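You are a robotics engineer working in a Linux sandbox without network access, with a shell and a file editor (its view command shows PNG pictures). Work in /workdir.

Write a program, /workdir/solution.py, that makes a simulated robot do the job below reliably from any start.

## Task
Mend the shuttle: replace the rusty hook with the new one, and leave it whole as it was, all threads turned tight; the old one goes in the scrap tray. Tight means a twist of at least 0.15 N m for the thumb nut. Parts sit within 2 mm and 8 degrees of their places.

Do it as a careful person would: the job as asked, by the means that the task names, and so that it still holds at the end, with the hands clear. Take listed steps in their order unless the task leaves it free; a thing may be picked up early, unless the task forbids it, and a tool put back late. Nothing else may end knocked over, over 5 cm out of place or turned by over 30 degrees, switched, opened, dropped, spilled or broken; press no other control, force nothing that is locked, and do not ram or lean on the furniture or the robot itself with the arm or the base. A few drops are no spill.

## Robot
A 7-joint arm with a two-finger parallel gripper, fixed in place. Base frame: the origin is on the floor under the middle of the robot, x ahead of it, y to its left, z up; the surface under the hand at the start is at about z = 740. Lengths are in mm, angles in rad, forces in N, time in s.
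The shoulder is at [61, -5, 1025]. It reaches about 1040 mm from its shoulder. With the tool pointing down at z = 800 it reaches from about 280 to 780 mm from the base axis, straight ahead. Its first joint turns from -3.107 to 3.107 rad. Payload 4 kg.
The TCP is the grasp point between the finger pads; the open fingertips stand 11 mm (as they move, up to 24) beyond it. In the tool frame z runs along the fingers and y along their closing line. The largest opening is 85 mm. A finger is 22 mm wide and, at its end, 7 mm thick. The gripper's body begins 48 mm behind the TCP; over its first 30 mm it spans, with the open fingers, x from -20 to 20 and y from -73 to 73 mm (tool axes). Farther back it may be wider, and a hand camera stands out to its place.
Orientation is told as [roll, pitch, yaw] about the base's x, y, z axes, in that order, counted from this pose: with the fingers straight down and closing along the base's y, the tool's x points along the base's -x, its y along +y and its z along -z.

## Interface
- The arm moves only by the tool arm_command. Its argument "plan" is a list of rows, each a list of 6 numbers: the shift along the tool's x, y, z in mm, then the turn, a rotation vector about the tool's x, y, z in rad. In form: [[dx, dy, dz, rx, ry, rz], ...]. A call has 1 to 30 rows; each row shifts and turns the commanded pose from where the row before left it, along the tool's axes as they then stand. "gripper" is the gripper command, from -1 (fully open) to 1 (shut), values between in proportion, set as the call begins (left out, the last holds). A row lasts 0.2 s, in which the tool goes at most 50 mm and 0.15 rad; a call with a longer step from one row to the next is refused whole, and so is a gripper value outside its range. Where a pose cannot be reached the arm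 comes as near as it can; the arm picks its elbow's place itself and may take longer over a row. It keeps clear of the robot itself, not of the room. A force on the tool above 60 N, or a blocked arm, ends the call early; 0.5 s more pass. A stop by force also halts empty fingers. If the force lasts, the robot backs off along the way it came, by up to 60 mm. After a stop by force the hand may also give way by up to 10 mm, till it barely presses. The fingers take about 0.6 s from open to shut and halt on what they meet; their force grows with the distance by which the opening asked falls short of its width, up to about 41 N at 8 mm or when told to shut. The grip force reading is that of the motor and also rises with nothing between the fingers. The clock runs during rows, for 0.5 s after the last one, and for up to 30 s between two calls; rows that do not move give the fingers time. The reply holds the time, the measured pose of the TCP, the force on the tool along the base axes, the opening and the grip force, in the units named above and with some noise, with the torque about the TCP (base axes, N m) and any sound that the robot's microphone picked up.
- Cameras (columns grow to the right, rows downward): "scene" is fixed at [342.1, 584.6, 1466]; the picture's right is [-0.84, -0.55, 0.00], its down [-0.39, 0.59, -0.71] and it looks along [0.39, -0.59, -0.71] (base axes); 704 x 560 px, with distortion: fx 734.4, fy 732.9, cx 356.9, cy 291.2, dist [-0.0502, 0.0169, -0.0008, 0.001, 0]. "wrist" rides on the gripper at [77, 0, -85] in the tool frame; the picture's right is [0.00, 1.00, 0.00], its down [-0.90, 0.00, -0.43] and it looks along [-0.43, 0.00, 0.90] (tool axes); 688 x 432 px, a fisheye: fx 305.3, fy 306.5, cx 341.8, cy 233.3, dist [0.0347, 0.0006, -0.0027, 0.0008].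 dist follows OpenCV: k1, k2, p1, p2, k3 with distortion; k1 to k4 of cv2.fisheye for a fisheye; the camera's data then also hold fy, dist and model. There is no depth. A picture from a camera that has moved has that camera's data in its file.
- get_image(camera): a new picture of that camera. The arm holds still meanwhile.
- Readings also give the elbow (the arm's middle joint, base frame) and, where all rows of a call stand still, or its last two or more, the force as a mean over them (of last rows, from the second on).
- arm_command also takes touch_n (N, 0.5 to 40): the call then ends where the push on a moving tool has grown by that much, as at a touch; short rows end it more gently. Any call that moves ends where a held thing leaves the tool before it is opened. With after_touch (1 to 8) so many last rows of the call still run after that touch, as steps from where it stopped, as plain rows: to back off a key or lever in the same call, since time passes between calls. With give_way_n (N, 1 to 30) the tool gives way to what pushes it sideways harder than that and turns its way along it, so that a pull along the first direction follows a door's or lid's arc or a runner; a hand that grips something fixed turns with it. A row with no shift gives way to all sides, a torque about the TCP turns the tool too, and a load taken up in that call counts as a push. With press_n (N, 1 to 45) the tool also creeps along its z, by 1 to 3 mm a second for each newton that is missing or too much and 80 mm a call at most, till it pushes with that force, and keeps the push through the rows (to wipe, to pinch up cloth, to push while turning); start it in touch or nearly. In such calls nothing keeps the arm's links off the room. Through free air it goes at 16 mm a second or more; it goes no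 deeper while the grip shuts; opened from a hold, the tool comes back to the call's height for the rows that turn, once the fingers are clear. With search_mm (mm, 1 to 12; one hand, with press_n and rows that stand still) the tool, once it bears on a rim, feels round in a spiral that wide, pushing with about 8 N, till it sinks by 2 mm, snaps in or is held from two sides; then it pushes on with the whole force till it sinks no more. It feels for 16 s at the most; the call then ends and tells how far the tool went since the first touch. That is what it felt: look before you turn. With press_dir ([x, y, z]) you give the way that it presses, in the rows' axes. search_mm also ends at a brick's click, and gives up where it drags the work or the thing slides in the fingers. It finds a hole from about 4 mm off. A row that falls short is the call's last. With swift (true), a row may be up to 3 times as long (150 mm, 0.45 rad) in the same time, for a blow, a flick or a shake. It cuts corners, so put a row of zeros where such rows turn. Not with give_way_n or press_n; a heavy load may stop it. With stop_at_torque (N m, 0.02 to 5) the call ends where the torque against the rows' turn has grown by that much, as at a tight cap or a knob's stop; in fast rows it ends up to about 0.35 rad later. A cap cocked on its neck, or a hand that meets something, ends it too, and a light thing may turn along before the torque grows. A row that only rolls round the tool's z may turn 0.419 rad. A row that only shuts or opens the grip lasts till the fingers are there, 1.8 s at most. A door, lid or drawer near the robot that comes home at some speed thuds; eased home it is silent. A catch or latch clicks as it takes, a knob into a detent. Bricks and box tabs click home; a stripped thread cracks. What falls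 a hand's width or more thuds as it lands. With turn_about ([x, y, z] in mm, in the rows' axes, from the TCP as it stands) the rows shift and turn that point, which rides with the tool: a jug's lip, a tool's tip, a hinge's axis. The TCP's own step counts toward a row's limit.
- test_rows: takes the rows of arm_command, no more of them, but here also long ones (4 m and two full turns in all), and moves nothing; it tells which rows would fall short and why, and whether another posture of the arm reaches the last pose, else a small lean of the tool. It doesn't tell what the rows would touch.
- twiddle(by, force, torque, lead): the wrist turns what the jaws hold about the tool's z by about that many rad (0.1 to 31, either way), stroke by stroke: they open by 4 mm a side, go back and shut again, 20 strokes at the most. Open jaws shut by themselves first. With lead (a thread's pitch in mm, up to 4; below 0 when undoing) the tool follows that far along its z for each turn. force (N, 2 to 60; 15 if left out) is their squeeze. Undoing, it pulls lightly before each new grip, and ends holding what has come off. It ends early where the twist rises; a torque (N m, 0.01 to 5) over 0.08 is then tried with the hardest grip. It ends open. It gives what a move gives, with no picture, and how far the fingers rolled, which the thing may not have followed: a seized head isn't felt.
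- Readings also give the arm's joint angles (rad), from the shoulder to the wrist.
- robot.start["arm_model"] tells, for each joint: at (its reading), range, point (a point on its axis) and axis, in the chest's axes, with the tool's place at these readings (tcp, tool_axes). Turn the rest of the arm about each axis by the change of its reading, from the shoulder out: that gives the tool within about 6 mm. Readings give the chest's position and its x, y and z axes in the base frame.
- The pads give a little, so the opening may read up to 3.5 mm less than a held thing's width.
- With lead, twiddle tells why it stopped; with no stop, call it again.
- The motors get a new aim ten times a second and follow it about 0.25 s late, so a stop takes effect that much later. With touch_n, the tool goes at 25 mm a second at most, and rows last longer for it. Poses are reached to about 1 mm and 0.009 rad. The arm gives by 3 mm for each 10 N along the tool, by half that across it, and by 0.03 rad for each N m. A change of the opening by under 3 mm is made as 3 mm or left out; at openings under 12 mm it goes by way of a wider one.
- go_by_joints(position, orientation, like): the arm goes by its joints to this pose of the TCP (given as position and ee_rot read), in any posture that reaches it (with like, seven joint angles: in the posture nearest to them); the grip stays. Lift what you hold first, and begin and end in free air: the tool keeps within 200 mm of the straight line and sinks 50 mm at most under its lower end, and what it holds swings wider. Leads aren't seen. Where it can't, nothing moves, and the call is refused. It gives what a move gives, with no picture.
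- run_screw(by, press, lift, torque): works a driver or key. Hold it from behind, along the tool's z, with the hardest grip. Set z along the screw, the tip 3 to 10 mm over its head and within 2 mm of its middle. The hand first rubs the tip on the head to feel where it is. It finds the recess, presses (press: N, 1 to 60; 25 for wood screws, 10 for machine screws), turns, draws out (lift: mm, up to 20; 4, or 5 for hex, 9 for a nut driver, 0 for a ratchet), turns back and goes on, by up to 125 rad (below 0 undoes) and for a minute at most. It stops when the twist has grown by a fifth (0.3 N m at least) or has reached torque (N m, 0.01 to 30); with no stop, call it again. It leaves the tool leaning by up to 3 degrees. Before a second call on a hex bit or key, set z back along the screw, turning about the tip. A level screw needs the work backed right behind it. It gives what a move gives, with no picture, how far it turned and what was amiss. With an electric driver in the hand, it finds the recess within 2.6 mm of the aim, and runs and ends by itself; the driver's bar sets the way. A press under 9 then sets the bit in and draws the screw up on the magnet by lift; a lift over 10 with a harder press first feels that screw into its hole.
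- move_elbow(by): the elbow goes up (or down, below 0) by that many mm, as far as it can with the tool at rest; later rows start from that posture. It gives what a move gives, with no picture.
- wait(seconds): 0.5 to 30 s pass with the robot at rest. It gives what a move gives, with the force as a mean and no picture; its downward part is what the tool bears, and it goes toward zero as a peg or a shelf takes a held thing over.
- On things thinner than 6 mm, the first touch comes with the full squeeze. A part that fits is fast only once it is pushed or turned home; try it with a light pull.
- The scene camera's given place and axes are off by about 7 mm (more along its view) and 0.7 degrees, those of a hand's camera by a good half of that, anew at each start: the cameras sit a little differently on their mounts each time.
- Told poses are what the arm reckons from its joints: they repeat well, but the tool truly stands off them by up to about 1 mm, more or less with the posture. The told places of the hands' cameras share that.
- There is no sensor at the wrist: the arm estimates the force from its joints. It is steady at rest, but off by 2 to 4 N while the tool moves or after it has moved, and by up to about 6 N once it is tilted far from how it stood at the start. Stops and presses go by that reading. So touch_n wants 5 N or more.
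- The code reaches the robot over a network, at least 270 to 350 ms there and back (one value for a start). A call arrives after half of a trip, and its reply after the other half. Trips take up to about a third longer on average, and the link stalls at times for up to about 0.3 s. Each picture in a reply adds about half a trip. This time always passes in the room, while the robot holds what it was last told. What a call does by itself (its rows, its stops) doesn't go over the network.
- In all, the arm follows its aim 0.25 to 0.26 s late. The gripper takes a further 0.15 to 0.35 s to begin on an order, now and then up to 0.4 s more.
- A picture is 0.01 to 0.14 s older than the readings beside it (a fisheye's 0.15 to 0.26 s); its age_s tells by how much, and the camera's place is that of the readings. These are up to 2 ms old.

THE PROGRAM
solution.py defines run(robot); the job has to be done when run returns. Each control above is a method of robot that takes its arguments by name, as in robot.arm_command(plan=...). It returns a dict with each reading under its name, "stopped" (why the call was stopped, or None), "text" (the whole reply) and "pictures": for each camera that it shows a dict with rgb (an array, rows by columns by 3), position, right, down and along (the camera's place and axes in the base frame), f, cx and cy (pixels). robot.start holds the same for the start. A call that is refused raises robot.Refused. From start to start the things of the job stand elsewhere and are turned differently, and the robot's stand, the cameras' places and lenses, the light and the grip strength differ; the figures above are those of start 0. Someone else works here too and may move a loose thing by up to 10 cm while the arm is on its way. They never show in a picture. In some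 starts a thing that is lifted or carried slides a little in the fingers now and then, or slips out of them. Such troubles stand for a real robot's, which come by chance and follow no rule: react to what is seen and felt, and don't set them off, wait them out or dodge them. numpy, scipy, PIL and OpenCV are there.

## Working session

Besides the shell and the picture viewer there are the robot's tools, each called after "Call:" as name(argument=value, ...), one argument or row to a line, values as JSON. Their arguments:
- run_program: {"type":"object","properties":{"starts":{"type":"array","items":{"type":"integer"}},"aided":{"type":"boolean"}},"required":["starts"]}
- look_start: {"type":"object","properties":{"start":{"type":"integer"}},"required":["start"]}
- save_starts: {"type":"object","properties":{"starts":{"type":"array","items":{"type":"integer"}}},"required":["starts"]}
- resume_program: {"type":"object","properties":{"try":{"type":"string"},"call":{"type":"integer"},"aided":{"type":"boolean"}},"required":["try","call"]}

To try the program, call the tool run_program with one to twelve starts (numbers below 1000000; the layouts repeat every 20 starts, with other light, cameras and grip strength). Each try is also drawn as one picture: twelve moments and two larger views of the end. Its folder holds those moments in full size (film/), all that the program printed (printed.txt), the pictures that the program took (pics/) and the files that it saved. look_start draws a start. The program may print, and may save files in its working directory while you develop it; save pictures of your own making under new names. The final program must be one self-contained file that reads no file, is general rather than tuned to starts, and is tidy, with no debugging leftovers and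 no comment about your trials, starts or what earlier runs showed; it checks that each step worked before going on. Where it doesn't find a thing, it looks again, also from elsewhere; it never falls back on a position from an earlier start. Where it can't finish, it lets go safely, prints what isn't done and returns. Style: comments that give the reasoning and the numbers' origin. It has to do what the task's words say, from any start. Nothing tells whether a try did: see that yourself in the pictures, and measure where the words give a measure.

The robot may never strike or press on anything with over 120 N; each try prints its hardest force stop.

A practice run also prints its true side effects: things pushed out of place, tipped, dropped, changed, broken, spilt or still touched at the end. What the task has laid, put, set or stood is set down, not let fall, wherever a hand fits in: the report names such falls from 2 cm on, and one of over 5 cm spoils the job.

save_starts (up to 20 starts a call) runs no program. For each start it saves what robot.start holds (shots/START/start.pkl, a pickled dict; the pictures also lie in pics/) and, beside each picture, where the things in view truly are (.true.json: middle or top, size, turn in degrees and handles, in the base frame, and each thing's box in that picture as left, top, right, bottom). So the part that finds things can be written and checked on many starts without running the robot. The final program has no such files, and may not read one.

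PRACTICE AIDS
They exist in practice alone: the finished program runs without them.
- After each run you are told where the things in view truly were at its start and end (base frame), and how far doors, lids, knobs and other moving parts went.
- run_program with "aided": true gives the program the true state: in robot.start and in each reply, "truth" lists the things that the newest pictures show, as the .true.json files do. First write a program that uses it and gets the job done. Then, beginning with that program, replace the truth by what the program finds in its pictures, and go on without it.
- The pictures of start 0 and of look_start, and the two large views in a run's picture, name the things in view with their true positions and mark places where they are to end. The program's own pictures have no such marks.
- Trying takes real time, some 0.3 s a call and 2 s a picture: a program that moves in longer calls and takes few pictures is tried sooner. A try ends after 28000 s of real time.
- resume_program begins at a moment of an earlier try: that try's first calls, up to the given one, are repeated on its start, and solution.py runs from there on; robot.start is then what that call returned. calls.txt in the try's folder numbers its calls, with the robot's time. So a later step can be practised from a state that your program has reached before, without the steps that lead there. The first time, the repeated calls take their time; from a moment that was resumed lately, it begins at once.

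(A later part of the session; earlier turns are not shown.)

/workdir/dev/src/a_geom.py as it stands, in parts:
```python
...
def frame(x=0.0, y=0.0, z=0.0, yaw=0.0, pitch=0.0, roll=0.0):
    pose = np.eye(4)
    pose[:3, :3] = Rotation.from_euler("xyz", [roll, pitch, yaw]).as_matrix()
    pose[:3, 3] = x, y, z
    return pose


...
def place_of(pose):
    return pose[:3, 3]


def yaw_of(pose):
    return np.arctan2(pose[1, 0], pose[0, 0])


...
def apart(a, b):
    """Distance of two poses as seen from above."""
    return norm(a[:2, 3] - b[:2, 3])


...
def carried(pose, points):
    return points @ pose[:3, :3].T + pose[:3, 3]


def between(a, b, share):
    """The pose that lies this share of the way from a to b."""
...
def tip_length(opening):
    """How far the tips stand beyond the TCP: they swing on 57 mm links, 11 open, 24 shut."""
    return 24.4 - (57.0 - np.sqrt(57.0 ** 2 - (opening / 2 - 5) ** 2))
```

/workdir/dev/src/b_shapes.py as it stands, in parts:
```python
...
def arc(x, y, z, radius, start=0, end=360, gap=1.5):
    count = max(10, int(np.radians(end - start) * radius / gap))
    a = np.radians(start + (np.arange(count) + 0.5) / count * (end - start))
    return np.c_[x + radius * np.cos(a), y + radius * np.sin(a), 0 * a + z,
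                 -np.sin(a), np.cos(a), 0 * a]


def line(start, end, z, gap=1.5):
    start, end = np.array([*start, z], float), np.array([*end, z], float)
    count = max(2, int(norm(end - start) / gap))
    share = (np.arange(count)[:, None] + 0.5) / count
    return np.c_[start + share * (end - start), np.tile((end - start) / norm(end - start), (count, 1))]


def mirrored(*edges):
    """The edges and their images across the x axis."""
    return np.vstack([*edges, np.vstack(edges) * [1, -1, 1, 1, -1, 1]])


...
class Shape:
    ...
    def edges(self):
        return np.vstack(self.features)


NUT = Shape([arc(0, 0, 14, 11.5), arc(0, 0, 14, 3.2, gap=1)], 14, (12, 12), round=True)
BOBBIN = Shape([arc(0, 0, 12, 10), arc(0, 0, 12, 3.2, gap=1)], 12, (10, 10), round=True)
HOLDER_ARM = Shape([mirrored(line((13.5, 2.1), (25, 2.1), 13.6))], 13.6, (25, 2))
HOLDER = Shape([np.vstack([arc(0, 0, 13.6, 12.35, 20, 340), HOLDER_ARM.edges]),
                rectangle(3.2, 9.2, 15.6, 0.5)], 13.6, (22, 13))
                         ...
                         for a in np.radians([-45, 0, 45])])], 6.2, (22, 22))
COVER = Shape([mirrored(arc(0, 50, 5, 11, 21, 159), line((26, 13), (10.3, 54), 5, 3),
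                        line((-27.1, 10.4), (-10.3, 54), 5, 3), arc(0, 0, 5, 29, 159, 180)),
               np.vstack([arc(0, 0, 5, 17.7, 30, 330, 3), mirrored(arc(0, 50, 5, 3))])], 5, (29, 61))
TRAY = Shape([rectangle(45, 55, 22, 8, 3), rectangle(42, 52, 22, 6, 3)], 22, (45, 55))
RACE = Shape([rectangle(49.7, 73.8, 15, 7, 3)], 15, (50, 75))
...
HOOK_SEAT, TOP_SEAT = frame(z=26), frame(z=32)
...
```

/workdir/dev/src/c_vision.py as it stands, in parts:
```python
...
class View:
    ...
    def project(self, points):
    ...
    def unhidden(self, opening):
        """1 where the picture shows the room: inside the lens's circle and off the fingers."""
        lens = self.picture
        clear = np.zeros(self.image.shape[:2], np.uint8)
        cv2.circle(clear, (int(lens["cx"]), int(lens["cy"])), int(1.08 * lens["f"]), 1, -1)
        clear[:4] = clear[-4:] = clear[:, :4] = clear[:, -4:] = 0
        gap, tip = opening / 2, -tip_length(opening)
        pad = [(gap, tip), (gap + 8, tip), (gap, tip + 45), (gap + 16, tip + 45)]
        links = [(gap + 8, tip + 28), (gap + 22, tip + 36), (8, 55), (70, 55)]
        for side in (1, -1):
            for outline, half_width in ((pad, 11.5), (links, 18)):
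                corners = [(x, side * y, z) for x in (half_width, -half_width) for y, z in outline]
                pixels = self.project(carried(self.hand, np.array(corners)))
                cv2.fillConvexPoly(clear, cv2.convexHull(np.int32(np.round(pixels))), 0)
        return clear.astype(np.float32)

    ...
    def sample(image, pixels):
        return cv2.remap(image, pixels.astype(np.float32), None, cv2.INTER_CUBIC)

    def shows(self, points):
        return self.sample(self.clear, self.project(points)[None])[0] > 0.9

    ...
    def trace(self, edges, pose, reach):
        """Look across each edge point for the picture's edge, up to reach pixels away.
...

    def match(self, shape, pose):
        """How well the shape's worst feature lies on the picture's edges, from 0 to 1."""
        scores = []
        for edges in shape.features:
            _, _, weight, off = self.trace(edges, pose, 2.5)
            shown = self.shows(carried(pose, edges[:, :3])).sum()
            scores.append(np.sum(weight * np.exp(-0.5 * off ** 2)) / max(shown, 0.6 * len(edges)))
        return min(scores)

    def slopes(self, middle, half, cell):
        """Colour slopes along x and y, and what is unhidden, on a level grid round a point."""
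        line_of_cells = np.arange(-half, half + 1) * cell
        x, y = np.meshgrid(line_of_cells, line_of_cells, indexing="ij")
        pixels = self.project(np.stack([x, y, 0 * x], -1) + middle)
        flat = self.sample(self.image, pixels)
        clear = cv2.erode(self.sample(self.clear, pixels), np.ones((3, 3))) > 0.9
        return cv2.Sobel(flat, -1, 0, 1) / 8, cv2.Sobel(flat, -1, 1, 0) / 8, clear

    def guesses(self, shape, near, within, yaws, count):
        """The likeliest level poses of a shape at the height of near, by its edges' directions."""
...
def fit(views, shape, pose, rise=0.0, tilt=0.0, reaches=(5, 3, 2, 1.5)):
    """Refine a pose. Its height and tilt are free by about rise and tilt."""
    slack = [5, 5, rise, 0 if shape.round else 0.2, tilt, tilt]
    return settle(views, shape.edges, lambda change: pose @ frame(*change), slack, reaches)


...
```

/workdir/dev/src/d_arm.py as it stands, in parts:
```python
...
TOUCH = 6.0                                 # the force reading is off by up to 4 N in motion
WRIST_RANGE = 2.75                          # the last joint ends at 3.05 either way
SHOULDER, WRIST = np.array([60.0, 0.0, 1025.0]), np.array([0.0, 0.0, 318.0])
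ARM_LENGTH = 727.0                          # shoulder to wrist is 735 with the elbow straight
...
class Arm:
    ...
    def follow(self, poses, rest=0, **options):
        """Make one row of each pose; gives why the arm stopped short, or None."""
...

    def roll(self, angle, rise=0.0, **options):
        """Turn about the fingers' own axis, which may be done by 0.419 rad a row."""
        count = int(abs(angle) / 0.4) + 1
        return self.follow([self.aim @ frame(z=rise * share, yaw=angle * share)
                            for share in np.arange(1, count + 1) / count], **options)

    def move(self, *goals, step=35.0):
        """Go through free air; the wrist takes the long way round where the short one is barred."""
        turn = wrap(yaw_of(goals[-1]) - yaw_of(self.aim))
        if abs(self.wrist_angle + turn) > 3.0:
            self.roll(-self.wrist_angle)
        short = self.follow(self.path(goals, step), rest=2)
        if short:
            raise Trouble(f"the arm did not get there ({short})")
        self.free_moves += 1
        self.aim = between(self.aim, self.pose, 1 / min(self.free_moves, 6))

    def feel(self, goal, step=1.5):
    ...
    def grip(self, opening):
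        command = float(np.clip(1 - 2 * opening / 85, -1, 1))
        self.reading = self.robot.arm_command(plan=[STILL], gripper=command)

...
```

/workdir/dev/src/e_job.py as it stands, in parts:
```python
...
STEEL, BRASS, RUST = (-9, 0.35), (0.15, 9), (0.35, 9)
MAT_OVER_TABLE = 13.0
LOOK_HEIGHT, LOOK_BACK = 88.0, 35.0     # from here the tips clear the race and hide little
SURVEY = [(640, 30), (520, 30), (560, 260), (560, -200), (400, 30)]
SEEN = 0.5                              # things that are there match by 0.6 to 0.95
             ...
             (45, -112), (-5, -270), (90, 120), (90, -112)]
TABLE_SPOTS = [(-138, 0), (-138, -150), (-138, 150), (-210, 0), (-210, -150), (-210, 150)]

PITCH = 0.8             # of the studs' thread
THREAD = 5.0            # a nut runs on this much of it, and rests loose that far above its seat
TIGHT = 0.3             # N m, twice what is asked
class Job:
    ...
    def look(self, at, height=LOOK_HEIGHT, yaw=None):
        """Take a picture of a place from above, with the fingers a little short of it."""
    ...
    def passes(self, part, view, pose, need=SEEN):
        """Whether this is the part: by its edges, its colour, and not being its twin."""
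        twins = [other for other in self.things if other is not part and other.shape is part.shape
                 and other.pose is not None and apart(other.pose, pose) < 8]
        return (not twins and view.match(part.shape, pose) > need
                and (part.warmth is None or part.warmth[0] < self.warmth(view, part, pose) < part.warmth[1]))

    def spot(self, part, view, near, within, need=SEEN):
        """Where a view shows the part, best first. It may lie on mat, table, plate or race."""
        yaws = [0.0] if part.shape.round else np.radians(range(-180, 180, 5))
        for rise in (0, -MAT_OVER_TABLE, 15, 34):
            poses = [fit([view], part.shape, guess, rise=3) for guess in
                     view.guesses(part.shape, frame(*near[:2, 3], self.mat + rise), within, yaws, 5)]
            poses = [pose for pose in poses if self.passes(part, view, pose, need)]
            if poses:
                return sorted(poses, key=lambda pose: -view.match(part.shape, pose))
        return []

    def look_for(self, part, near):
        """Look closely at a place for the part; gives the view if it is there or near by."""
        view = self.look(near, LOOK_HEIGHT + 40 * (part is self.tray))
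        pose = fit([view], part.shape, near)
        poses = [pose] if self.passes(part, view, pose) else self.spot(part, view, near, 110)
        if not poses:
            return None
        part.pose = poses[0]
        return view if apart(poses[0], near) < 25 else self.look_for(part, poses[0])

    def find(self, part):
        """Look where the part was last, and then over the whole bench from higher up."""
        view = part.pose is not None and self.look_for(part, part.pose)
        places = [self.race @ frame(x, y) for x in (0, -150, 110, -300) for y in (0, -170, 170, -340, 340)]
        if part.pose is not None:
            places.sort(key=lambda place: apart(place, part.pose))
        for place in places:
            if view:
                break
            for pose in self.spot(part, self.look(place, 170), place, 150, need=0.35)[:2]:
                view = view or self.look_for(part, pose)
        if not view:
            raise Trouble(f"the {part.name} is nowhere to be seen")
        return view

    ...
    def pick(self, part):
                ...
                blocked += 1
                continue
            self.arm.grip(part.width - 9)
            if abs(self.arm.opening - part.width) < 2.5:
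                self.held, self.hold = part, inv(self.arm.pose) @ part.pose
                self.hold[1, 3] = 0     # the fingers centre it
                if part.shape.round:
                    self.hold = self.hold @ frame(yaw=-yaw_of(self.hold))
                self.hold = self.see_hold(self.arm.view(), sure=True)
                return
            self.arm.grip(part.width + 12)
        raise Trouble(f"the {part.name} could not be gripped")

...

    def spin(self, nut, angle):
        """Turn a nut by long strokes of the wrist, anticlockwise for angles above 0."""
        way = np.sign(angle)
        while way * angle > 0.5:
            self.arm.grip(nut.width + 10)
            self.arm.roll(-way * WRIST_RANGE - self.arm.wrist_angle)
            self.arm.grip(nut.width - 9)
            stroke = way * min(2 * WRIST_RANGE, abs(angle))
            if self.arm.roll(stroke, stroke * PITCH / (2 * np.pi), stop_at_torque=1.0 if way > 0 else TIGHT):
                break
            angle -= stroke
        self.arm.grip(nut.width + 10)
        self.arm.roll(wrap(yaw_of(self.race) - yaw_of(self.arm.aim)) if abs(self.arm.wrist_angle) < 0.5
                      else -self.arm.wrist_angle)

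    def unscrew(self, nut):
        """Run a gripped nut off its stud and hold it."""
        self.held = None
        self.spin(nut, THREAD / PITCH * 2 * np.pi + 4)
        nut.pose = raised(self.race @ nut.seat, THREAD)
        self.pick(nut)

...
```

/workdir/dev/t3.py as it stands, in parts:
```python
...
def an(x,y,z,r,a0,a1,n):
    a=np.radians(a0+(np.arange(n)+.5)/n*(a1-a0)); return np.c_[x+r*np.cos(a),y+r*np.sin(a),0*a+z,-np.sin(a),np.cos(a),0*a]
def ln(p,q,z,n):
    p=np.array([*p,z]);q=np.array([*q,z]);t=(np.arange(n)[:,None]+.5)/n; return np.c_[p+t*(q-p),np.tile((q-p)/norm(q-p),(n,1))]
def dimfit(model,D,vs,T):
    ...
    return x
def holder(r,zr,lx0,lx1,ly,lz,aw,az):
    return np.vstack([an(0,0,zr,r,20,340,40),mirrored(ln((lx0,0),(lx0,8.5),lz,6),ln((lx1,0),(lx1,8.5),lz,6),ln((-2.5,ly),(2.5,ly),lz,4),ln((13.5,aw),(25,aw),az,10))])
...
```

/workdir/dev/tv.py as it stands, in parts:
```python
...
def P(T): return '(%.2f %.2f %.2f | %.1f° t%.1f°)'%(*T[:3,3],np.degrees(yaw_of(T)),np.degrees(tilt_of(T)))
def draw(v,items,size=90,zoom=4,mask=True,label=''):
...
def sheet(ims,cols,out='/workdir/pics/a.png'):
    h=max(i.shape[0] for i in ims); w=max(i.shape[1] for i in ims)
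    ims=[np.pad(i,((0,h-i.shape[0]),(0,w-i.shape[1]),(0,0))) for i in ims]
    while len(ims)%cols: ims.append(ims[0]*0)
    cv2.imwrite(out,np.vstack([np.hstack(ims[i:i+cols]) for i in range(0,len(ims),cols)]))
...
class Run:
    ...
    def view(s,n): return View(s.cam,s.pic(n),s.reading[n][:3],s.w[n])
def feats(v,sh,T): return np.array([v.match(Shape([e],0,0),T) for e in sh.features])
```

```bash
cd /workdir; for s in 0 2 10; do echo "== $s"; sed -n '/SAVED state 0/,$p' runs/013_start$s/log.txt | grep -E "passes|see_hold|is_bare|^ *!|< scrap" | sed -E 's/^ *< //; s/passes\(//; s/sure=True//' | cut -c1-125; done; cd dev; cat > t7.py <<'EOF'
exec(open('/workdir/dev/tv.py').read())
r=Run('013_start1'); ims=[]
v=r.view(23)
for T in (fit([v],HOLDER,r.race@TOP_SEAT),frame(604.91,-46.09,775.17,np.radians(1.6))):
    print(feats(v,HOLDER,T)); ims.append(draw(v,[(HOLDER,T)],size=90,zoom=5))
v=r.view(4); T=fit([v],TRAY,r.state['poses'][-1]); ims.append(draw(v,[(TRAY,T)],size=180,zoom=2.5)); print(feats(v,TRAY,T))
sheet(ims,4)
EOF
python3 t7.py
```

```text
== 0
bobbin holder, view23, (708.57 55.39 785.12 -0.7°)) = True m=0.62 w=-0.02
see_hold(view29, ) = (-0.44 0.18 -30.93 -0.7°) was (-0.39 0.00 -30.93 -0.1°) m=0.74
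is_bare(view32, (703.71 175.49 753.12 -0.1°), HOLDER) = True 
thumb nut, view39, (708.25 105.47 790.12 -0.1°)) = True m=0.68 w=0.82
see_hold(view45, ) = (0.57 0.04 -26.26 -0.0°) was (0.50 0.00 -26.26 -0.0°) m=0.59
thumb nut, view82, (707.93 105.93 795.12 -0.1°)) = True m=0.67 w=0.86
thumb nut, view89, (708.09 105.88 795.07 -0.1°)) = True m=0.73 w=0.83
see_hold(view95, ) = (-0.43 0.09 -29.08 0.0°) was (-0.11 0.00 -29.08 0.0°) m=0.74
is_bare(view98, (650.71 175.60 753.12 -0.1°), NUT) = True 
thumb nut, view105, (708.70 5.64 790.12 -0.1°)) = True m=0.75 w=0.85
see_hold(view111, ) = (-1.08 0.09 -27.17 0.0°) was (-0.71 0.00 -27.17 0.0°) m=0.56
thumb nut, view148, (708.50 6.03 795.12 -0.1°)) = True m=0.76 w=0.87
thumb nut, view155, (708.52 6.00 795.05 -0.1°)) = True m=0.70 w=0.88
see_hold(view161, ) = (-0.93 0.07 -28.98 -0.0°) was (-0.40 0.00 -28.98 -0.0°) m=0.92
is_bare(view164, (650.25 -56.40 753.12 -0.1°), NUT) = True 
race cover, view171, (708.82 55.54 785.12 0.1°)) = True m=0.56 w=-0.16
see_hold(view177, ) = (-23.52 0.00 -31.42 -0.2°) was (-23.52 0.00 -31.42 -0.2°) m=0.15
is_bare(view180, (570.47 55.76 740.12 -0.1°), COVER) = False 
is_bare(view182, (570.17 -94.24 740.12 -0.1°), COVER) = True 
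bobbin, view189, (708.27 55.45 785.12 -0.1°)) = True m=0.60 w=0.00
see_hold(view195, ) = (-0.29 0.02 -27.66 0.0°) was (-0.52 0.00 -27.66 0.0°) m=0.74
is_bare(view198, (650.06 -149.40 753.12 -0.1°), BOBBIN) = True 
scrap tray, view204, (710.77 280.67 753.42 179.9°)) = True m=0.85 w=0.58
rusty hook, view207, (708.03 55.76 779.12 -0.3°)) = True m=0.80 w=0.76
see_hold(view213, ) = (-0.54 0.08 -32.30 0.1°) was (-0.42 0.00 -32.30 0.0°) m=0.87
scrap(rusty hook) = True 
== 2
bobbin holder, view23, (657.98 155.38 784.62 0.1°)) = True m=0.76 w=-0.08
see_hold(view29, ) = (0.12 0.12 -31.44 -0.2°) was (-0.16 0.00 -31.44 0.0°) m=0.68
is_bare(view32, (652.93 275.42 752.62 -0.0°), HOLDER) = True 
thumb nut, view39, (657.79 205.84 789.62 -0.0°)) = True m=0.72 w=0.91
see_hold(view45, ) = (-0.59 -0.00 -26.33 0.0°) was (-0.45 0.00 -26.33 0.0°) m=0.56
thumb nut, view82, (657.86 205.84 794.62 -0.0°)) = True m=0.83 w=0.83
thumb nut, view89, (657.75 205.99 794.69 -0.0°)) = True m=0.81 w=0.94
see_hold(view95, ) = (-0.36 0.11 -29.13 0.0°) was (-0.27 0.00 -29.13 0.0°) m=0.67
is_bare(view98, (599.93 275.45 752.62 -0.0°), NUT) = True 
thumb nut, view105, (657.77 105.84 789.62 -0.0°)) = True m=0.82 w=0.66
see_hold(view111, ) = (-0.05 -0.01 -26.73 -0.0°) was (0.15 0.00 -26.73 -0.0°) m=0.58
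thumb nut, view148, (657.43 106.02 794.62 -0.0°)) = True m=0.78 w=0.72
thumb nut, view155, (657.24 105.98 794.61 -0.0°)) = True m=0.78 w=0.71
see_hold(view161, ) = (-0.18 0.16 -29.62 0.0°) was (0.09 0.00 -29.62 0.0°) m=0.91
is_bare(view164, (599.79 43.45 752.62 -0.0°), NUT) = True 
race cover, view171, (657.66 155.72 784.62 -0.0°)) = True m=0.63 w=-0.18
see_hold(view177, ) = (-23.56 0.00 -30.89 -0.3°) was (-23.56 0.00 -30.89 -0.3°) m=0.13
is_bare(view180, (519.85 155.50 739.62 -0.0°), COVER) = False 
is_bare(view182, (519.76 5.50 739.62 -0.0°), COVER) = True 
bobbin, view189, (658.02 155.80 784.62 -0.0°)) = True m=0.66 w=-0.05
see_hold(view195, ) = (-0.78 0.02 -26.93 -0.0°) was (-0.52 0.00 -26.93 -0.0°) m=0.74
is_bare(view198, (599.73 -49.55 752.62 -0.0°), BOBBIN) = True 
scrap tray, view204, (659.85 380.65 752.43 -180.0°)) = True m=0.90 w=0.60
rusty hook, view207, (657.58 154.90 778.62 0.9°)) = True m=0.70 w=0.76
see_hold(view213, ) = (0.00 -0.20 -31.77 0.6°) was (-0.66 0.00 -31.76 -0.0°) m=0.73
scrap(rusty hook) = True 
== 10
bobbin holder, view23, (757.65 -44.92 784.42 0.0°)) = True m=0.50 w=-0.07
see_hold(view29, ) = (0.05 0.11 -31.08 0.2°) was (-0.24 0.00 -31.08 -0.0°) m=0.61
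is_bare(view32, (753.03 75.12 752.42 -0.0°), HOLDER) = True 
thumb nut, view39, (758.14 5.42 789.42 -0.0°)) = True m=0.70 w=0.96
see_hold(view45, ) = (-0.66 0.08 -27.10 0.0°) was (-0.42 0.00 -27.10 0.0°) m=0.57
thumb nut, view82, (758.42 5.56 794.42 -0.0°)) = True m=0.66 w=0.92
thumb nut, view89, (758.23 5.60 794.39 -0.0°)) = True m=0.71 w=0.98
see_hold(view95, ) = (-0.45 0.10 -29.69 -0.0°) was (-0.29 0.00 -29.69 -0.0°) m=0.81
is_bare(view98, (700.03 75.15 752.42 -0.0°), NUT) = True 
thumb nut, view105, (757.90 -94.57 789.42 -0.0°)) = True m=0.68 w=0.90
see_hold(view111, ) = (-0.25 0.07 -28.14 0.0°) was (-0.20 0.00 -28.14 0.0°) m=0.48
thumb nut, view148, (758.50 -94.53 794.42 -0.0°)) = True m=0.81 w=0.89
thumb nut, view155, (758.41 -94.51 794.43 -0.0°)) = True m=0.72 w=0.89
thumb nut, view162, (758.06 -94.27 794.54 -0.0°)) = True m=0.64 w=0.87
see_hold(view168, ) = (-0.13 0.17 -29.71 0.0°) was (0.01 0.00 -29.71 0.0°) m=0.50
is_bare(view171, (699.89 -156.85 752.42 -0.0°), NUT) = True 
race cover, view178, (758.30 -44.34 784.42 -0.7°)) = True m=0.61 w=-0.14
see_hold(view184, ) = (-23.94 0.00 -30.57 0.1° t3.0) was (-23.94 0.00 -30.57 0.1° t3.0) m=0.17
is_bare(view187, (619.96 -44.81 739.42 -0.0°), COVER) = True 
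bobbin, view194, (758.20 -44.97 784.42 -0.0°)) = False m=0.49 w=0.00
bobbin, view194, (748.64 -105.97 738.28 0.0°), 0.50) = False m=0.37 w=-0.08
bobbin, view194, (710.48 -145.79 771.64 0.0°), 0.50) = False m=0.40 w=0.22
bobbin, view194, (757.03 62.36 768.42 0.0°), 0.50) = False m=0.38 w=0.04
bobbin, view194, (759.48 -44.98 789.37 0.0°), 0.50) = True m=0.73 w=-0.00
see_hold(view200, ) = (0.17 -0.12 -27.81 0.0°) was (-0.84 0.00 -27.82 0.0°) m=0.86
is_bare(view203, (699.84 -249.85 752.42 -0.0°), BOBBIN) = True 
scrap tray, view209, (763.25 179.93 752.52 179.9°)) = True m=0.68 w=0.64
rusty hook, view212, (757.78 -45.09 778.42 1.0°)) = True m=0.67 w=0.78
see_hold(view218, ) = (0.91 -0.02 -30.92 -1.2°) was (0.66 0.00 -30.92 -0.2°) m=0.54
scrap(rusty hook) = True 
[0.93 0.49]
[0.65 0.61]
[0.78 0.96]
```

View /workdir/pics/a.png

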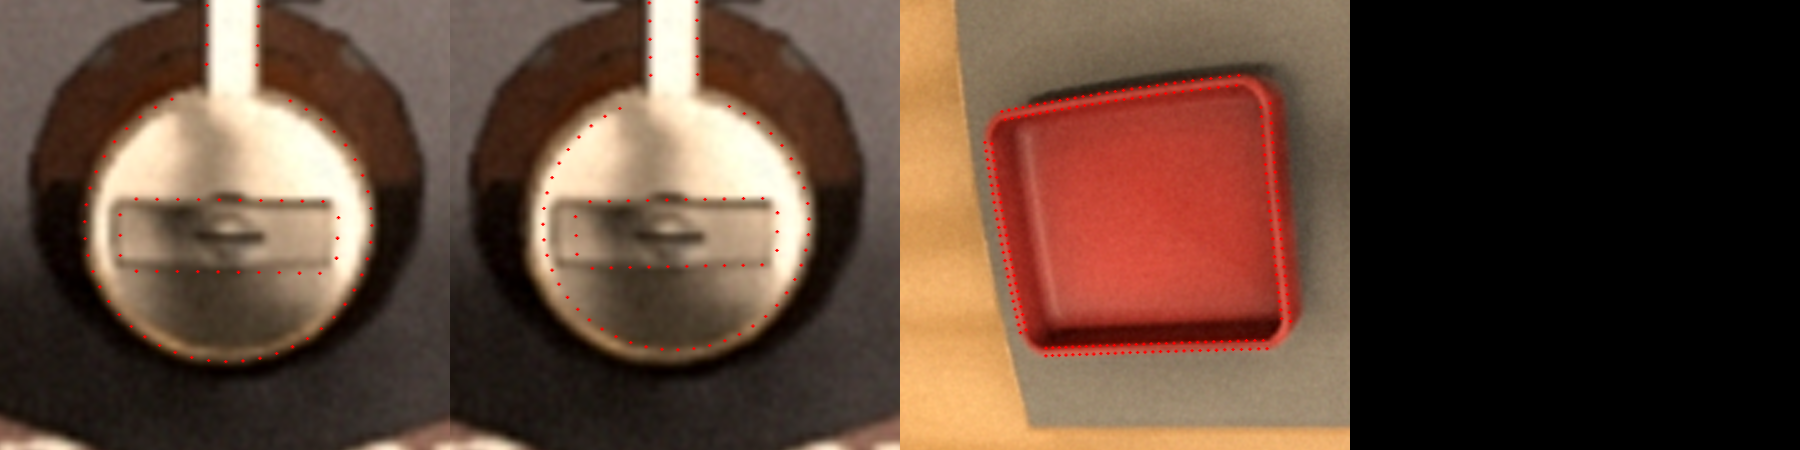

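```bash
cd /workdir/dev; python3 - <<'EOF'
s=open('src/c_vision.py').read()
a=s.index('    def match('); b=s.index('    def slopes(')
s=s[:a]+'''    def match(self, shape, pose):
        """The share of a shape that lies on the picture's edges; low if one feature is missing."""
        _, _, weight, off = self.trace(shape.edges, pose, 2.5)
        hits, shown = weight * np.exp(-0.5 * off ** 2), self.shows(carried(pose, shape.edges[:, :3]))
        cuts = np.cumsum([len(edges) for edges in shape.features])[:-1]
        shares = [hit.sum() / seen.sum() for hit, seen in zip(np.split(hits, cuts), np.split(shown, cuts))
                  if seen.mean() > 0.3]
        return min(hits.sum() / max(shown.sum(), 0.45 * len(shown)), 1.6 * min(shares, default=0))

'''+s[b:]
open('src/c_vision.py','w').write(s)
EOF
cat > t8.py <<'EOF'
exec(open('/workdir/dev/tv.py').read())
exec(open('t3.py').read().split("def holder")[0].split("\n",2)[2])
def disc(r,z,h,hz): return np.vstack([an(0,0,z,r,0,360,40),an(0,0,hz,h,0,360,16)])
def cover(z,re,rh,rc,a,b,rb):
    return np.vstack([mirrored(an(0,50,z,re,21,159,16),ln((a,13),(b,54),z,14),ln((-a-1.1,10.4),(-b,54),z,14),an(0,0,z,rb,159,180,6),an(0,50,z,rh,0,360,12)),an(0,0,z,rc,30,330,30)])
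ims=[]
for s,nb,nc in ((0,189,171),(2,189,171),(10,194,178)):
    r=Run(f'013_start{s}'); i=r.calls.index(nb); vs=[r.view(n) for n in r.calls[i:i+3]]
    print(s,'bobbin',dimfit(disc,dict(r=10,z=12,h=3.2,hz=12),vs,r.race@TOP_SEAT))
    ims.append(draw(vs[0],[(BOBBIN,fit(vs[:1],BOBBIN,r.race@TOP_SEAT))],size=70,zoom=5.5))
    i=r.calls.index(nc); vs=[r.view(n) for n in r.calls[i:i+4]]
    print('cover',dimfit(cover,dict(z=5,re=11,rh=3,rc=17.7,a=26,b=10.3,rb=29),vs[:2],r.race@TOP_SEAT))
    hold=inv(vs[2].hand)@r.race@TOP_SEAT
    for v,T in ((vs[0],r.race@TOP_SEAT),(vs[2],r.race@TOP_SEAT),(vs[3],vs[3].hand@hold)):
        T=fit([v],COVER,T,reaches=(3,2,1.5)); ims.append(draw(v,[(COVER,T)],size=330,zoom=1.6,label='%.2f %s'%(v.match(COVER,T),feats(v,COVER,T)))[70:-72])
sheet(ims,4)
EOF
python3 t8.py
```

```text
Traceback (most recent call last):
  File "/workdir/dev/t8.py", line 9, in <module>
    print(s,'bobbin',dimfit(disc,dict(r=10,z=12,h=3.2,hz=12),vs,r.race@TOP_SEAT))
                     ~~~~~~^^^^^^^^^^^^^^^^^^^^^^^^^^^^^^^^^^^^^^^^^^^^^^^^^^^^^
  File "<string>", line 12, in dimfit
NameError: name 'least_squares' is not defined
```

View /workdir/pics/a.png

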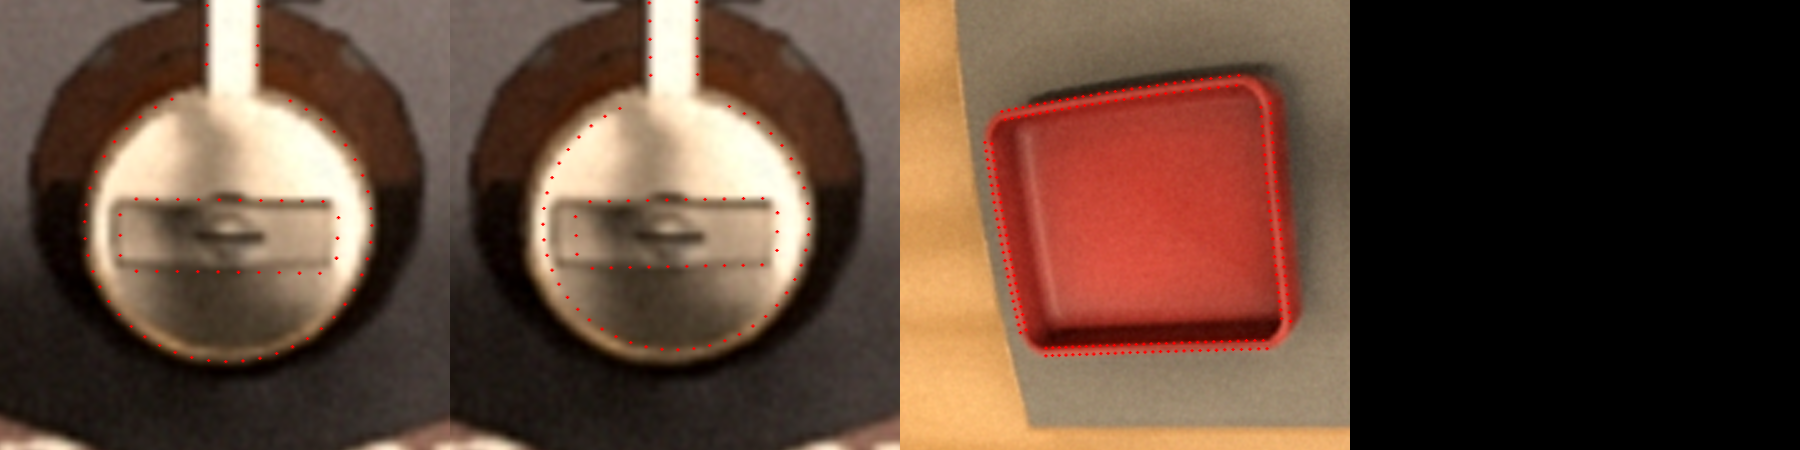

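```bash
cd /workdir/dev; sed -i '1a from scipy.optimize import least_squares' tv.py; python3 t8.py
```

```text
0 bobbin [-0.37  0.17 -0.07 10.39 12.21  3.23 11.85]
cover [-0.01  0.06  0.    4.85 11.16  2.35 17.96 25.56  9.71 28.62]
2 bobbin [ 0.5  -0.03  0.05 10.29 12.93  3.25 12.92]
cover [-0.66  0.37 -0.    4.7  11.14  3.49 17.99 25.55  9.83 28.53]
10 bobbin [ 0.23  0.05 -0.03 10.54 12.6   3.12 12.34]
cover [ 0.26  0.32  0.    5.08 11.11  2.34 17.86 25.47  9.66 28.46]
```

View /workdir/pics/a.png

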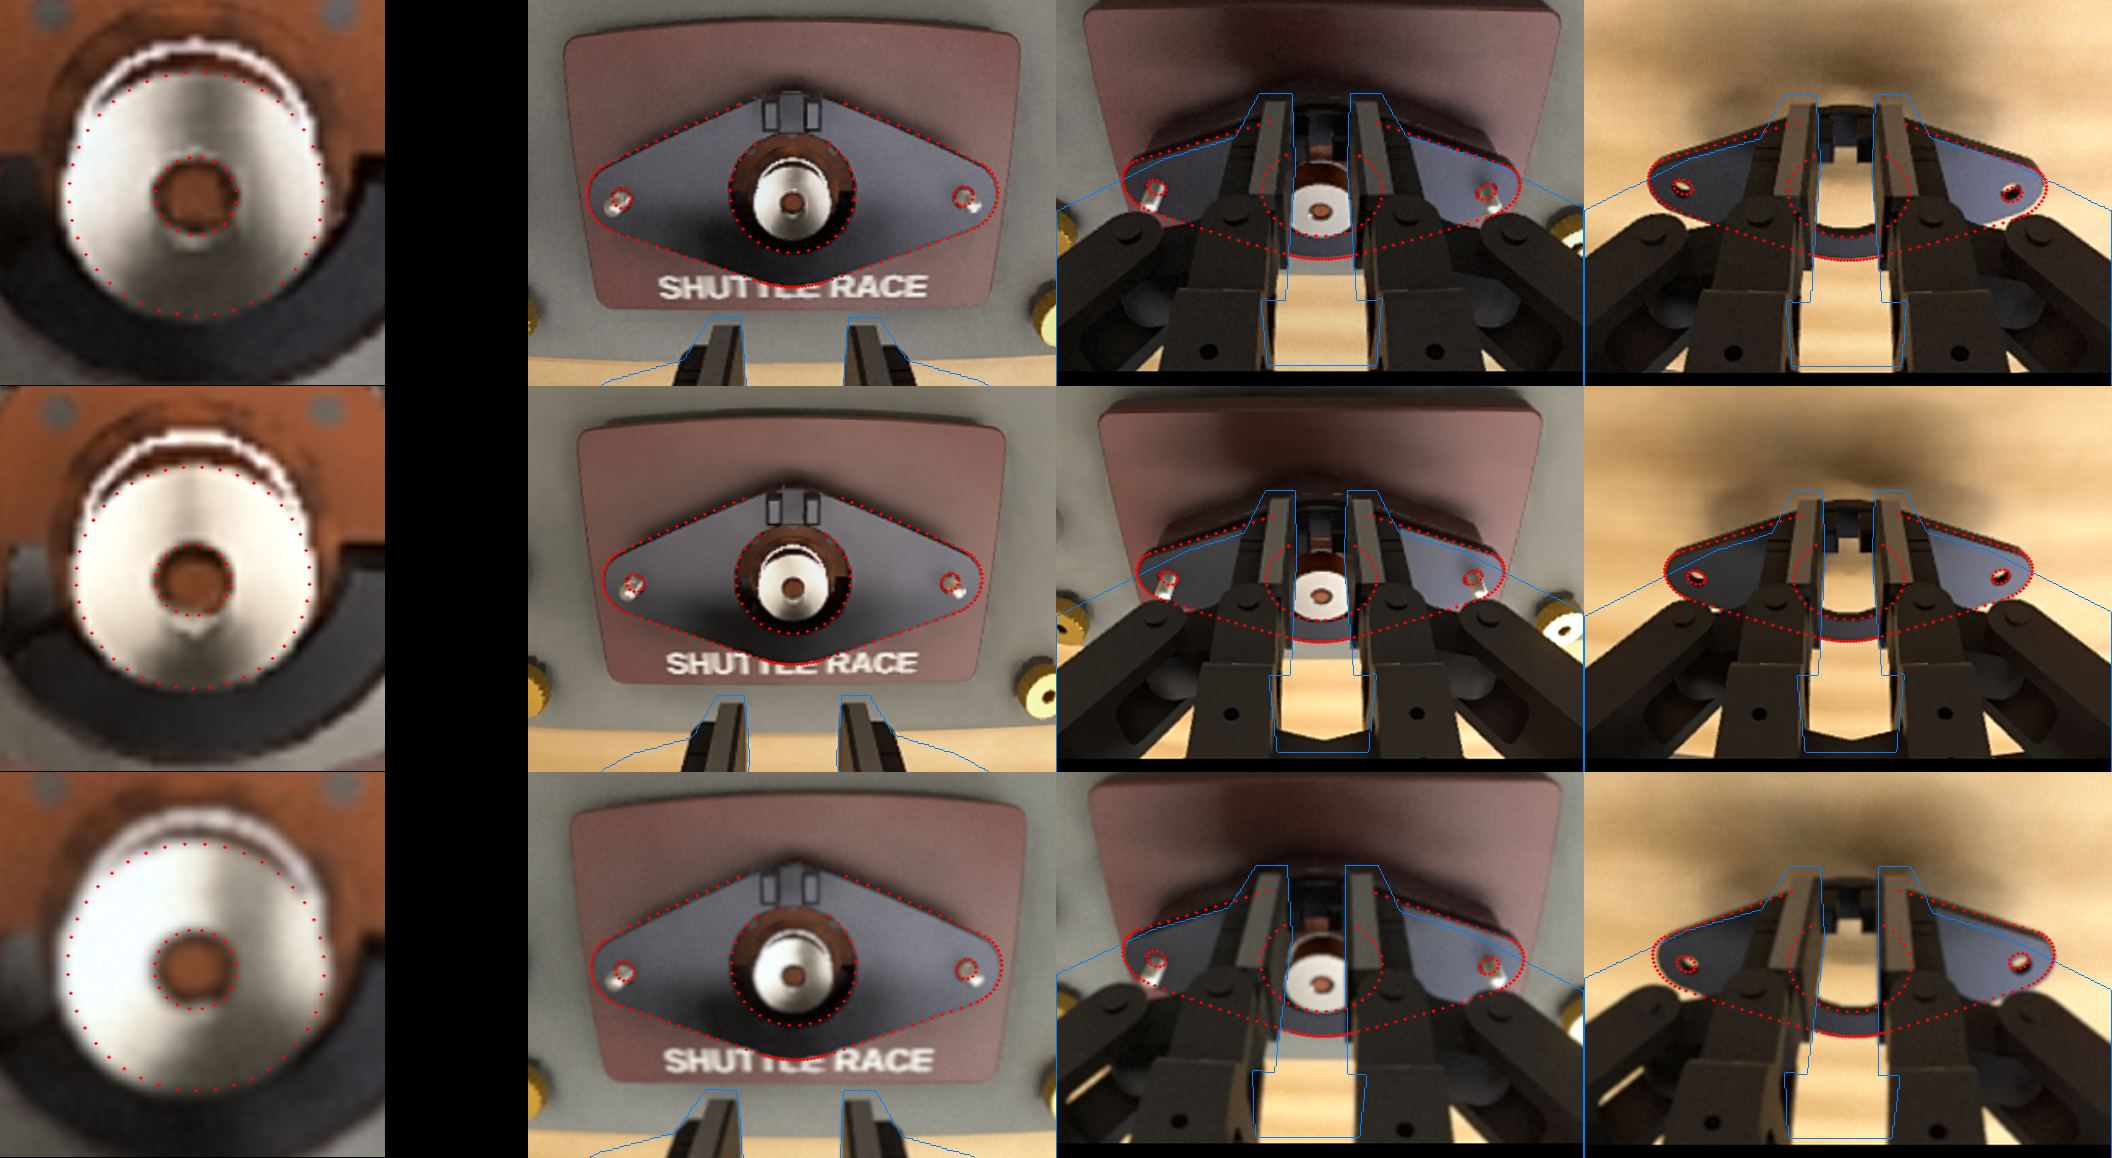

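```bash
cd /workdir/dev; cat > t9.py <<'EOF'
exec(open('/workdir/dev/tv.py').read())
r=Run('013_start0'); ims=[]
for n in (204,207,171,39,4):
    v=r.view(n); k=4
    y,z=np.meshgrid(np.arange(-5,95,1/k),np.arange(-30,50,1/k))
    im=v.sample(v.picture['rgb'],v.project(carried(v.hand,np.stack([0*y+12,y,z],-1))))[:,:,::-1].copy()
    im=np.uint8(255*(im/255.)**0.6)
    m=v.sample(v.clear,v.project(carried(v.hand,np.stack([0*y+12,y,z],-1))))>.5
    cs,_=cv2.findContours(np.uint8(~m),cv2.RETR_LIST,cv2.CHAIN_APPROX_NONE); cv2.drawContours(im,cs,-1,(255,128,0),1)
    g=r.w[n]/2; tip=-tip_length(r.w[n])
    for a in range(0,90,10): cv2.line(im,(int((g+a+5)*k),0),(int((g+a+5)*k),999),(0,255,0),1)
    for a in range(0,80,10): cv2.line(im,(0,int((tip+a+30)*k)),(999,int((tip+a+30)*k)),(0,255,0),1)
    cv2.putText(im,str(r.w[n]),(300,14),0,.5,(0,0,255),2); ims.append(im)
sheet(ims,5)
EOF
python3 t9.py
```

```text
(no output)
```

View /workdir/pics/a.png

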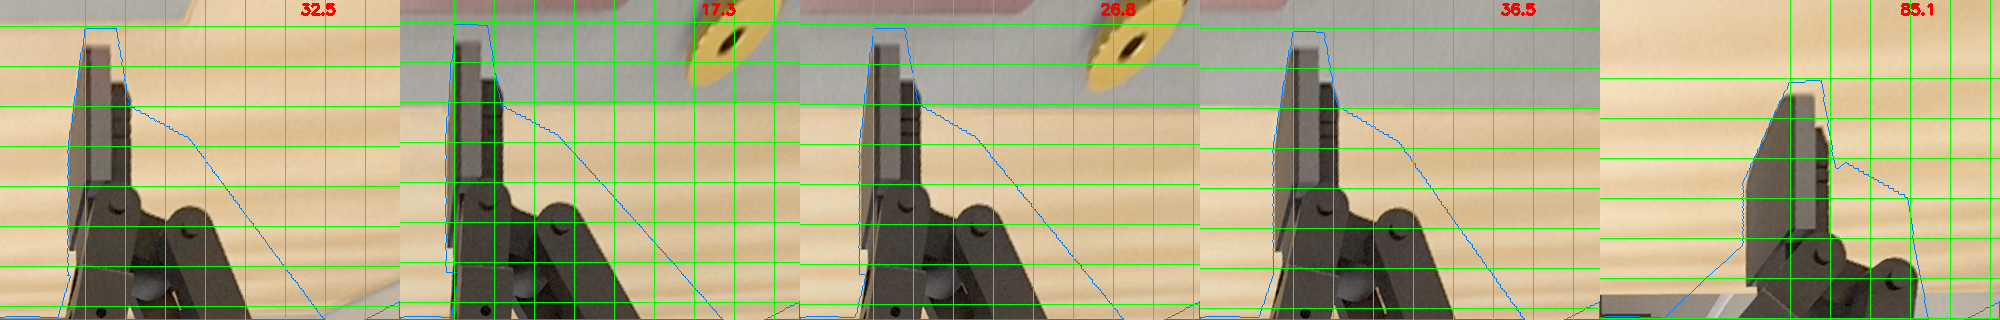

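```bash
cd /workdir/dev; python3 - <<'EOF'
s=open('src/c_vision.py').read()
a=s.index("        pad = [(gap, tip)"); b=s.index("                pixels = self.project(carried(self.hand, np.array(corners)))")
s=s[:a]+'''        pad = [(0, 2), (7.5, 2), (12.5, 13), (12.5, 45), (0, 45)]
        links = [(0, 38), (30, 43), (58, 90), (-0.6 * gap, 90)]
        for side in (1, -1):
            for outline in (pad, links):
                corners = [(x, side * (gap + y), tip + z) for x in (12, -12) for y, z in outline]
'''+s[b:]
open('src/c_vision.py','w').write(s)
s=open('src/b_shapes.py').read()
s=s.replace("arc(0, 0, 12, 10),","arc(0, 0, 12, 10.35),")
a=s.index("COVER = Shape"); b=s.index("TRAY = Shape")
s=s[:a]+'''COVER = Shape([mirrored(arc(0, 50, 5, 11.1, 21, 159), line((25.5, 13), (9.8, 54), 5, 3),
                        line((-26.6, 10.4), (-9.8, 54), 5, 3), arc(0, 0, 5, 28.5, 159, 180)),
               np.vstack([arc(0, 0, 5, 17.9, 30, 330, 3), mirrored(arc(0, 50, 5, 3))])], 5, (29, 61))
'''+s[b:]
open('src/b_shapes.py','w').write(s)

s=open('src/d_arm.py').read()
s=s.replace('''        self.free_moves += 1
        self.aim = between(self.aim, self.pose, 1 / min(self.free_moves, 6))
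''','''        # The hand rests up to 1 mm off its aim; more than that means the aim is not what it seemed.
        self.free_moves = 1 if norm(place_of(self.aim - self.pose)) > 2 else self.free_moves + 1
        self.aim = between(self.aim, self.pose, 1 / min(self.free_moves, 6))
''')
s=s.replace('''    def roll(self, angle, rise=0.0, **options):''','''    def roll(self, angle, **options):''')
s=s.replace('''        return self.follow([self.aim @ frame(z=rise * share, yaw=angle * share)
                            for share in np.arange(1, count + 1) / count], **options)''','''        return self.follow([self.aim @ frame(yaw=angle * (i + 1) / count) for i in range(count)], **options)''')
s=s.replace("WRIST_RANGE = 2.75                          # the last joint ends at 3.05 either way\n","")
open('src/d_arm.py','w').write(s)

s=open('src/e_job.py').read()
a=s.index("    def spot("); b=s.index("    def find(")
s=s[:a]+'''    def spot(self, part, view, near, within, need=SEEN):
        """Where a view shows the part, best first, on any of the levels that it may lie on."""
        yaws = [0.0] if part.shape.round else np.radians(range(-180, 180, 5))
        poses = [fit([view], part.shape, guess, rise=1) for rise in LEVELS for guess in
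                 view.guesses(part.shape, frame(*near[:2, 3], self.mat + rise), within, yaws, 4)]
        return sorted((pose for pose in poses if self.passes(part, view, pose, need)),
                      key=lambda pose: -view.match(part.shape, pose))

    def look_for(self, part, near):
        """Look closely at a place for the part; gives the view if it is there or near by."""
        for _ in range(2):
            view = self.look(near, LOOK_HEIGHT + 40 * (part is self.tray))
            pose = fit([view], part.shape, near)
            if not self.passes(part, view, pose, need=SEEN - 0.1):
                pose = next(iter(self.spot(part, view, near, 110)), None)
            if pose is None:
                return None
            part.pose = pose
            if apart(pose, near) < 25:
                return view
            near = pose
        return None

'''+s[b:]
s=s.replace("MAT_OVER_TABLE = 13.0\n","MAT_OVER_TABLE = 13.0\nLEVELS = (0, -MAT_OVER_TABLE, 7, 15, 28, 38)    # mat, table, stand or tray, plate, the race's seats\n")
a=s.index("    def spin("); b=s.index("    def unscrew(")
s=s[:a]+'''    def spin(self, nut, angle):
        """Turn a nut by long strokes of the wrist, anticlockwise for angles above 0.

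        The arm follows the thread up or down by itself.
        """
        way, swung = np.sign(angle), 0.0
        middle = -self.arm.wrist_angle
        while way * angle > 0.5:
            self.arm.grip(nut.width + 10)
            self.arm.roll(middle - way * SWING - swung)
            swung = middle - way * SWING
            self.arm.grip(nut.width - 9)
            before, stroke = self.arm.pose, way * min(2 * SWING, abs(angle))
            stopped = self.arm.roll(stroke, stop_at_torque=1.0 if way > 0 else TIGHT)
            swung += way * ((way * yaw_of(inv(before) @ self.arm.pose) + 0.3) % (2 * np.pi) - 0.3)
            angle = 0 if stopped else angle - stroke
        self.arm.grip(nut.width + 10)
        self.arm.roll(-swung)
        self.arm.aim[2, 3] = self.arm.pose[2, 3]

'''+s[b:]
s=s.replace("PITCH = 0.8 ","SWING = 2.7             # of the wrist, whose last joint ends at 3.05 either way\nPITCH = 0.8 ")
s=s.replace("TABLE_SPOTS = [(-138, 0), (-138, -150), (-138, 150),","TABLE_SPOTS = [(-142, 0), (-142, -150), (-142, 150),")
open('src/e_job.py','w').write(s)
EOF
cat > t10.py <<'EOF'
exec(open('/workdir/dev/tv.py').read())
ims=[]
for s,nc in ((0,171),(2,171),(10,178)):
    r=Run(f'013_start{s}')
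    i=r.calls.index(nc); vs=[r.view(n) for n in r.calls[i:i+4]]
    T0=fit(vs[:1],COVER,r.race@TOP_SEAT); hold=inv(vs[2].hand)@T0
    for v,T in ((vs[0],T0),(vs[1],T0),(vs[2],T0),(vs[3],vs[3].hand@hold)):
        F=fit([v],COVER,T,reaches=(3,2,1.5)); print(s,P(inv(T)@F),'%.2f'%v.match(COVER,F),feats(v,COVER,F))
    ims.append(draw(v,[(COVER,F)],size=330,zoom=1.6)[70:-72])
    dx,dy,clear=v.slopes(place_of(r.race@frame(-138,0,-13)),75,1.0); g=np.sqrt((dx*dx+dy*dy).sum(2))
    ims.append(cv2.resize(np.uint8(np.dstack([clear*60,np.clip(g*10,0,255),(g>15)*255]))[::-1,::-1],None,fx=2.5,fy=2.5,interpolation=0))
sheet(ims,4)
EOF
python3 t10.py
```

```text
0 (0.01 -0.00 0.00 | 0.0° t0.0°) 0.82 [0.91 0.63]
0 (0.06 0.18 0.00 | 0.1° t0.0°) 0.75 [0.86 0.53]
0 (0.02 0.12 0.00 | -0.0° t0.0°) 0.73 [0.84 0.49]
0 (-0.02 -0.14 0.00 | -0.2° t0.0°) 0.79 [0.83 0.71]
2 (-0.00 -0.00 0.00 | -0.0° t0.0°) 0.83 [0.9  0.68]
2 (0.18 0.37 0.00 | 0.0° t0.0°) 0.71 [0.89 0.45]
2 (-0.03 0.03 0.00 | 0.0° t0.0°) 0.73 [0.88 0.45]
2 (-0.09 -0.14 0.00 | 0.0° t0.0°) 0.83 [0.85 0.77]
10 (-0.01 0.02 0.00 | 0.0° t0.0°) 0.76 [0.81 0.66]
10 (-0.09 0.09 0.00 | 0.1° t0.0°) 0.70 [0.83 0.46]
10 (0.05 0.66 0.00 | 0.2° t0.0°) 0.73 [0.85 0.46]
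10 (-0.13 0.38 -0.00 | -0.2° t0.0°) 0.75 [0.75 0.75]
```

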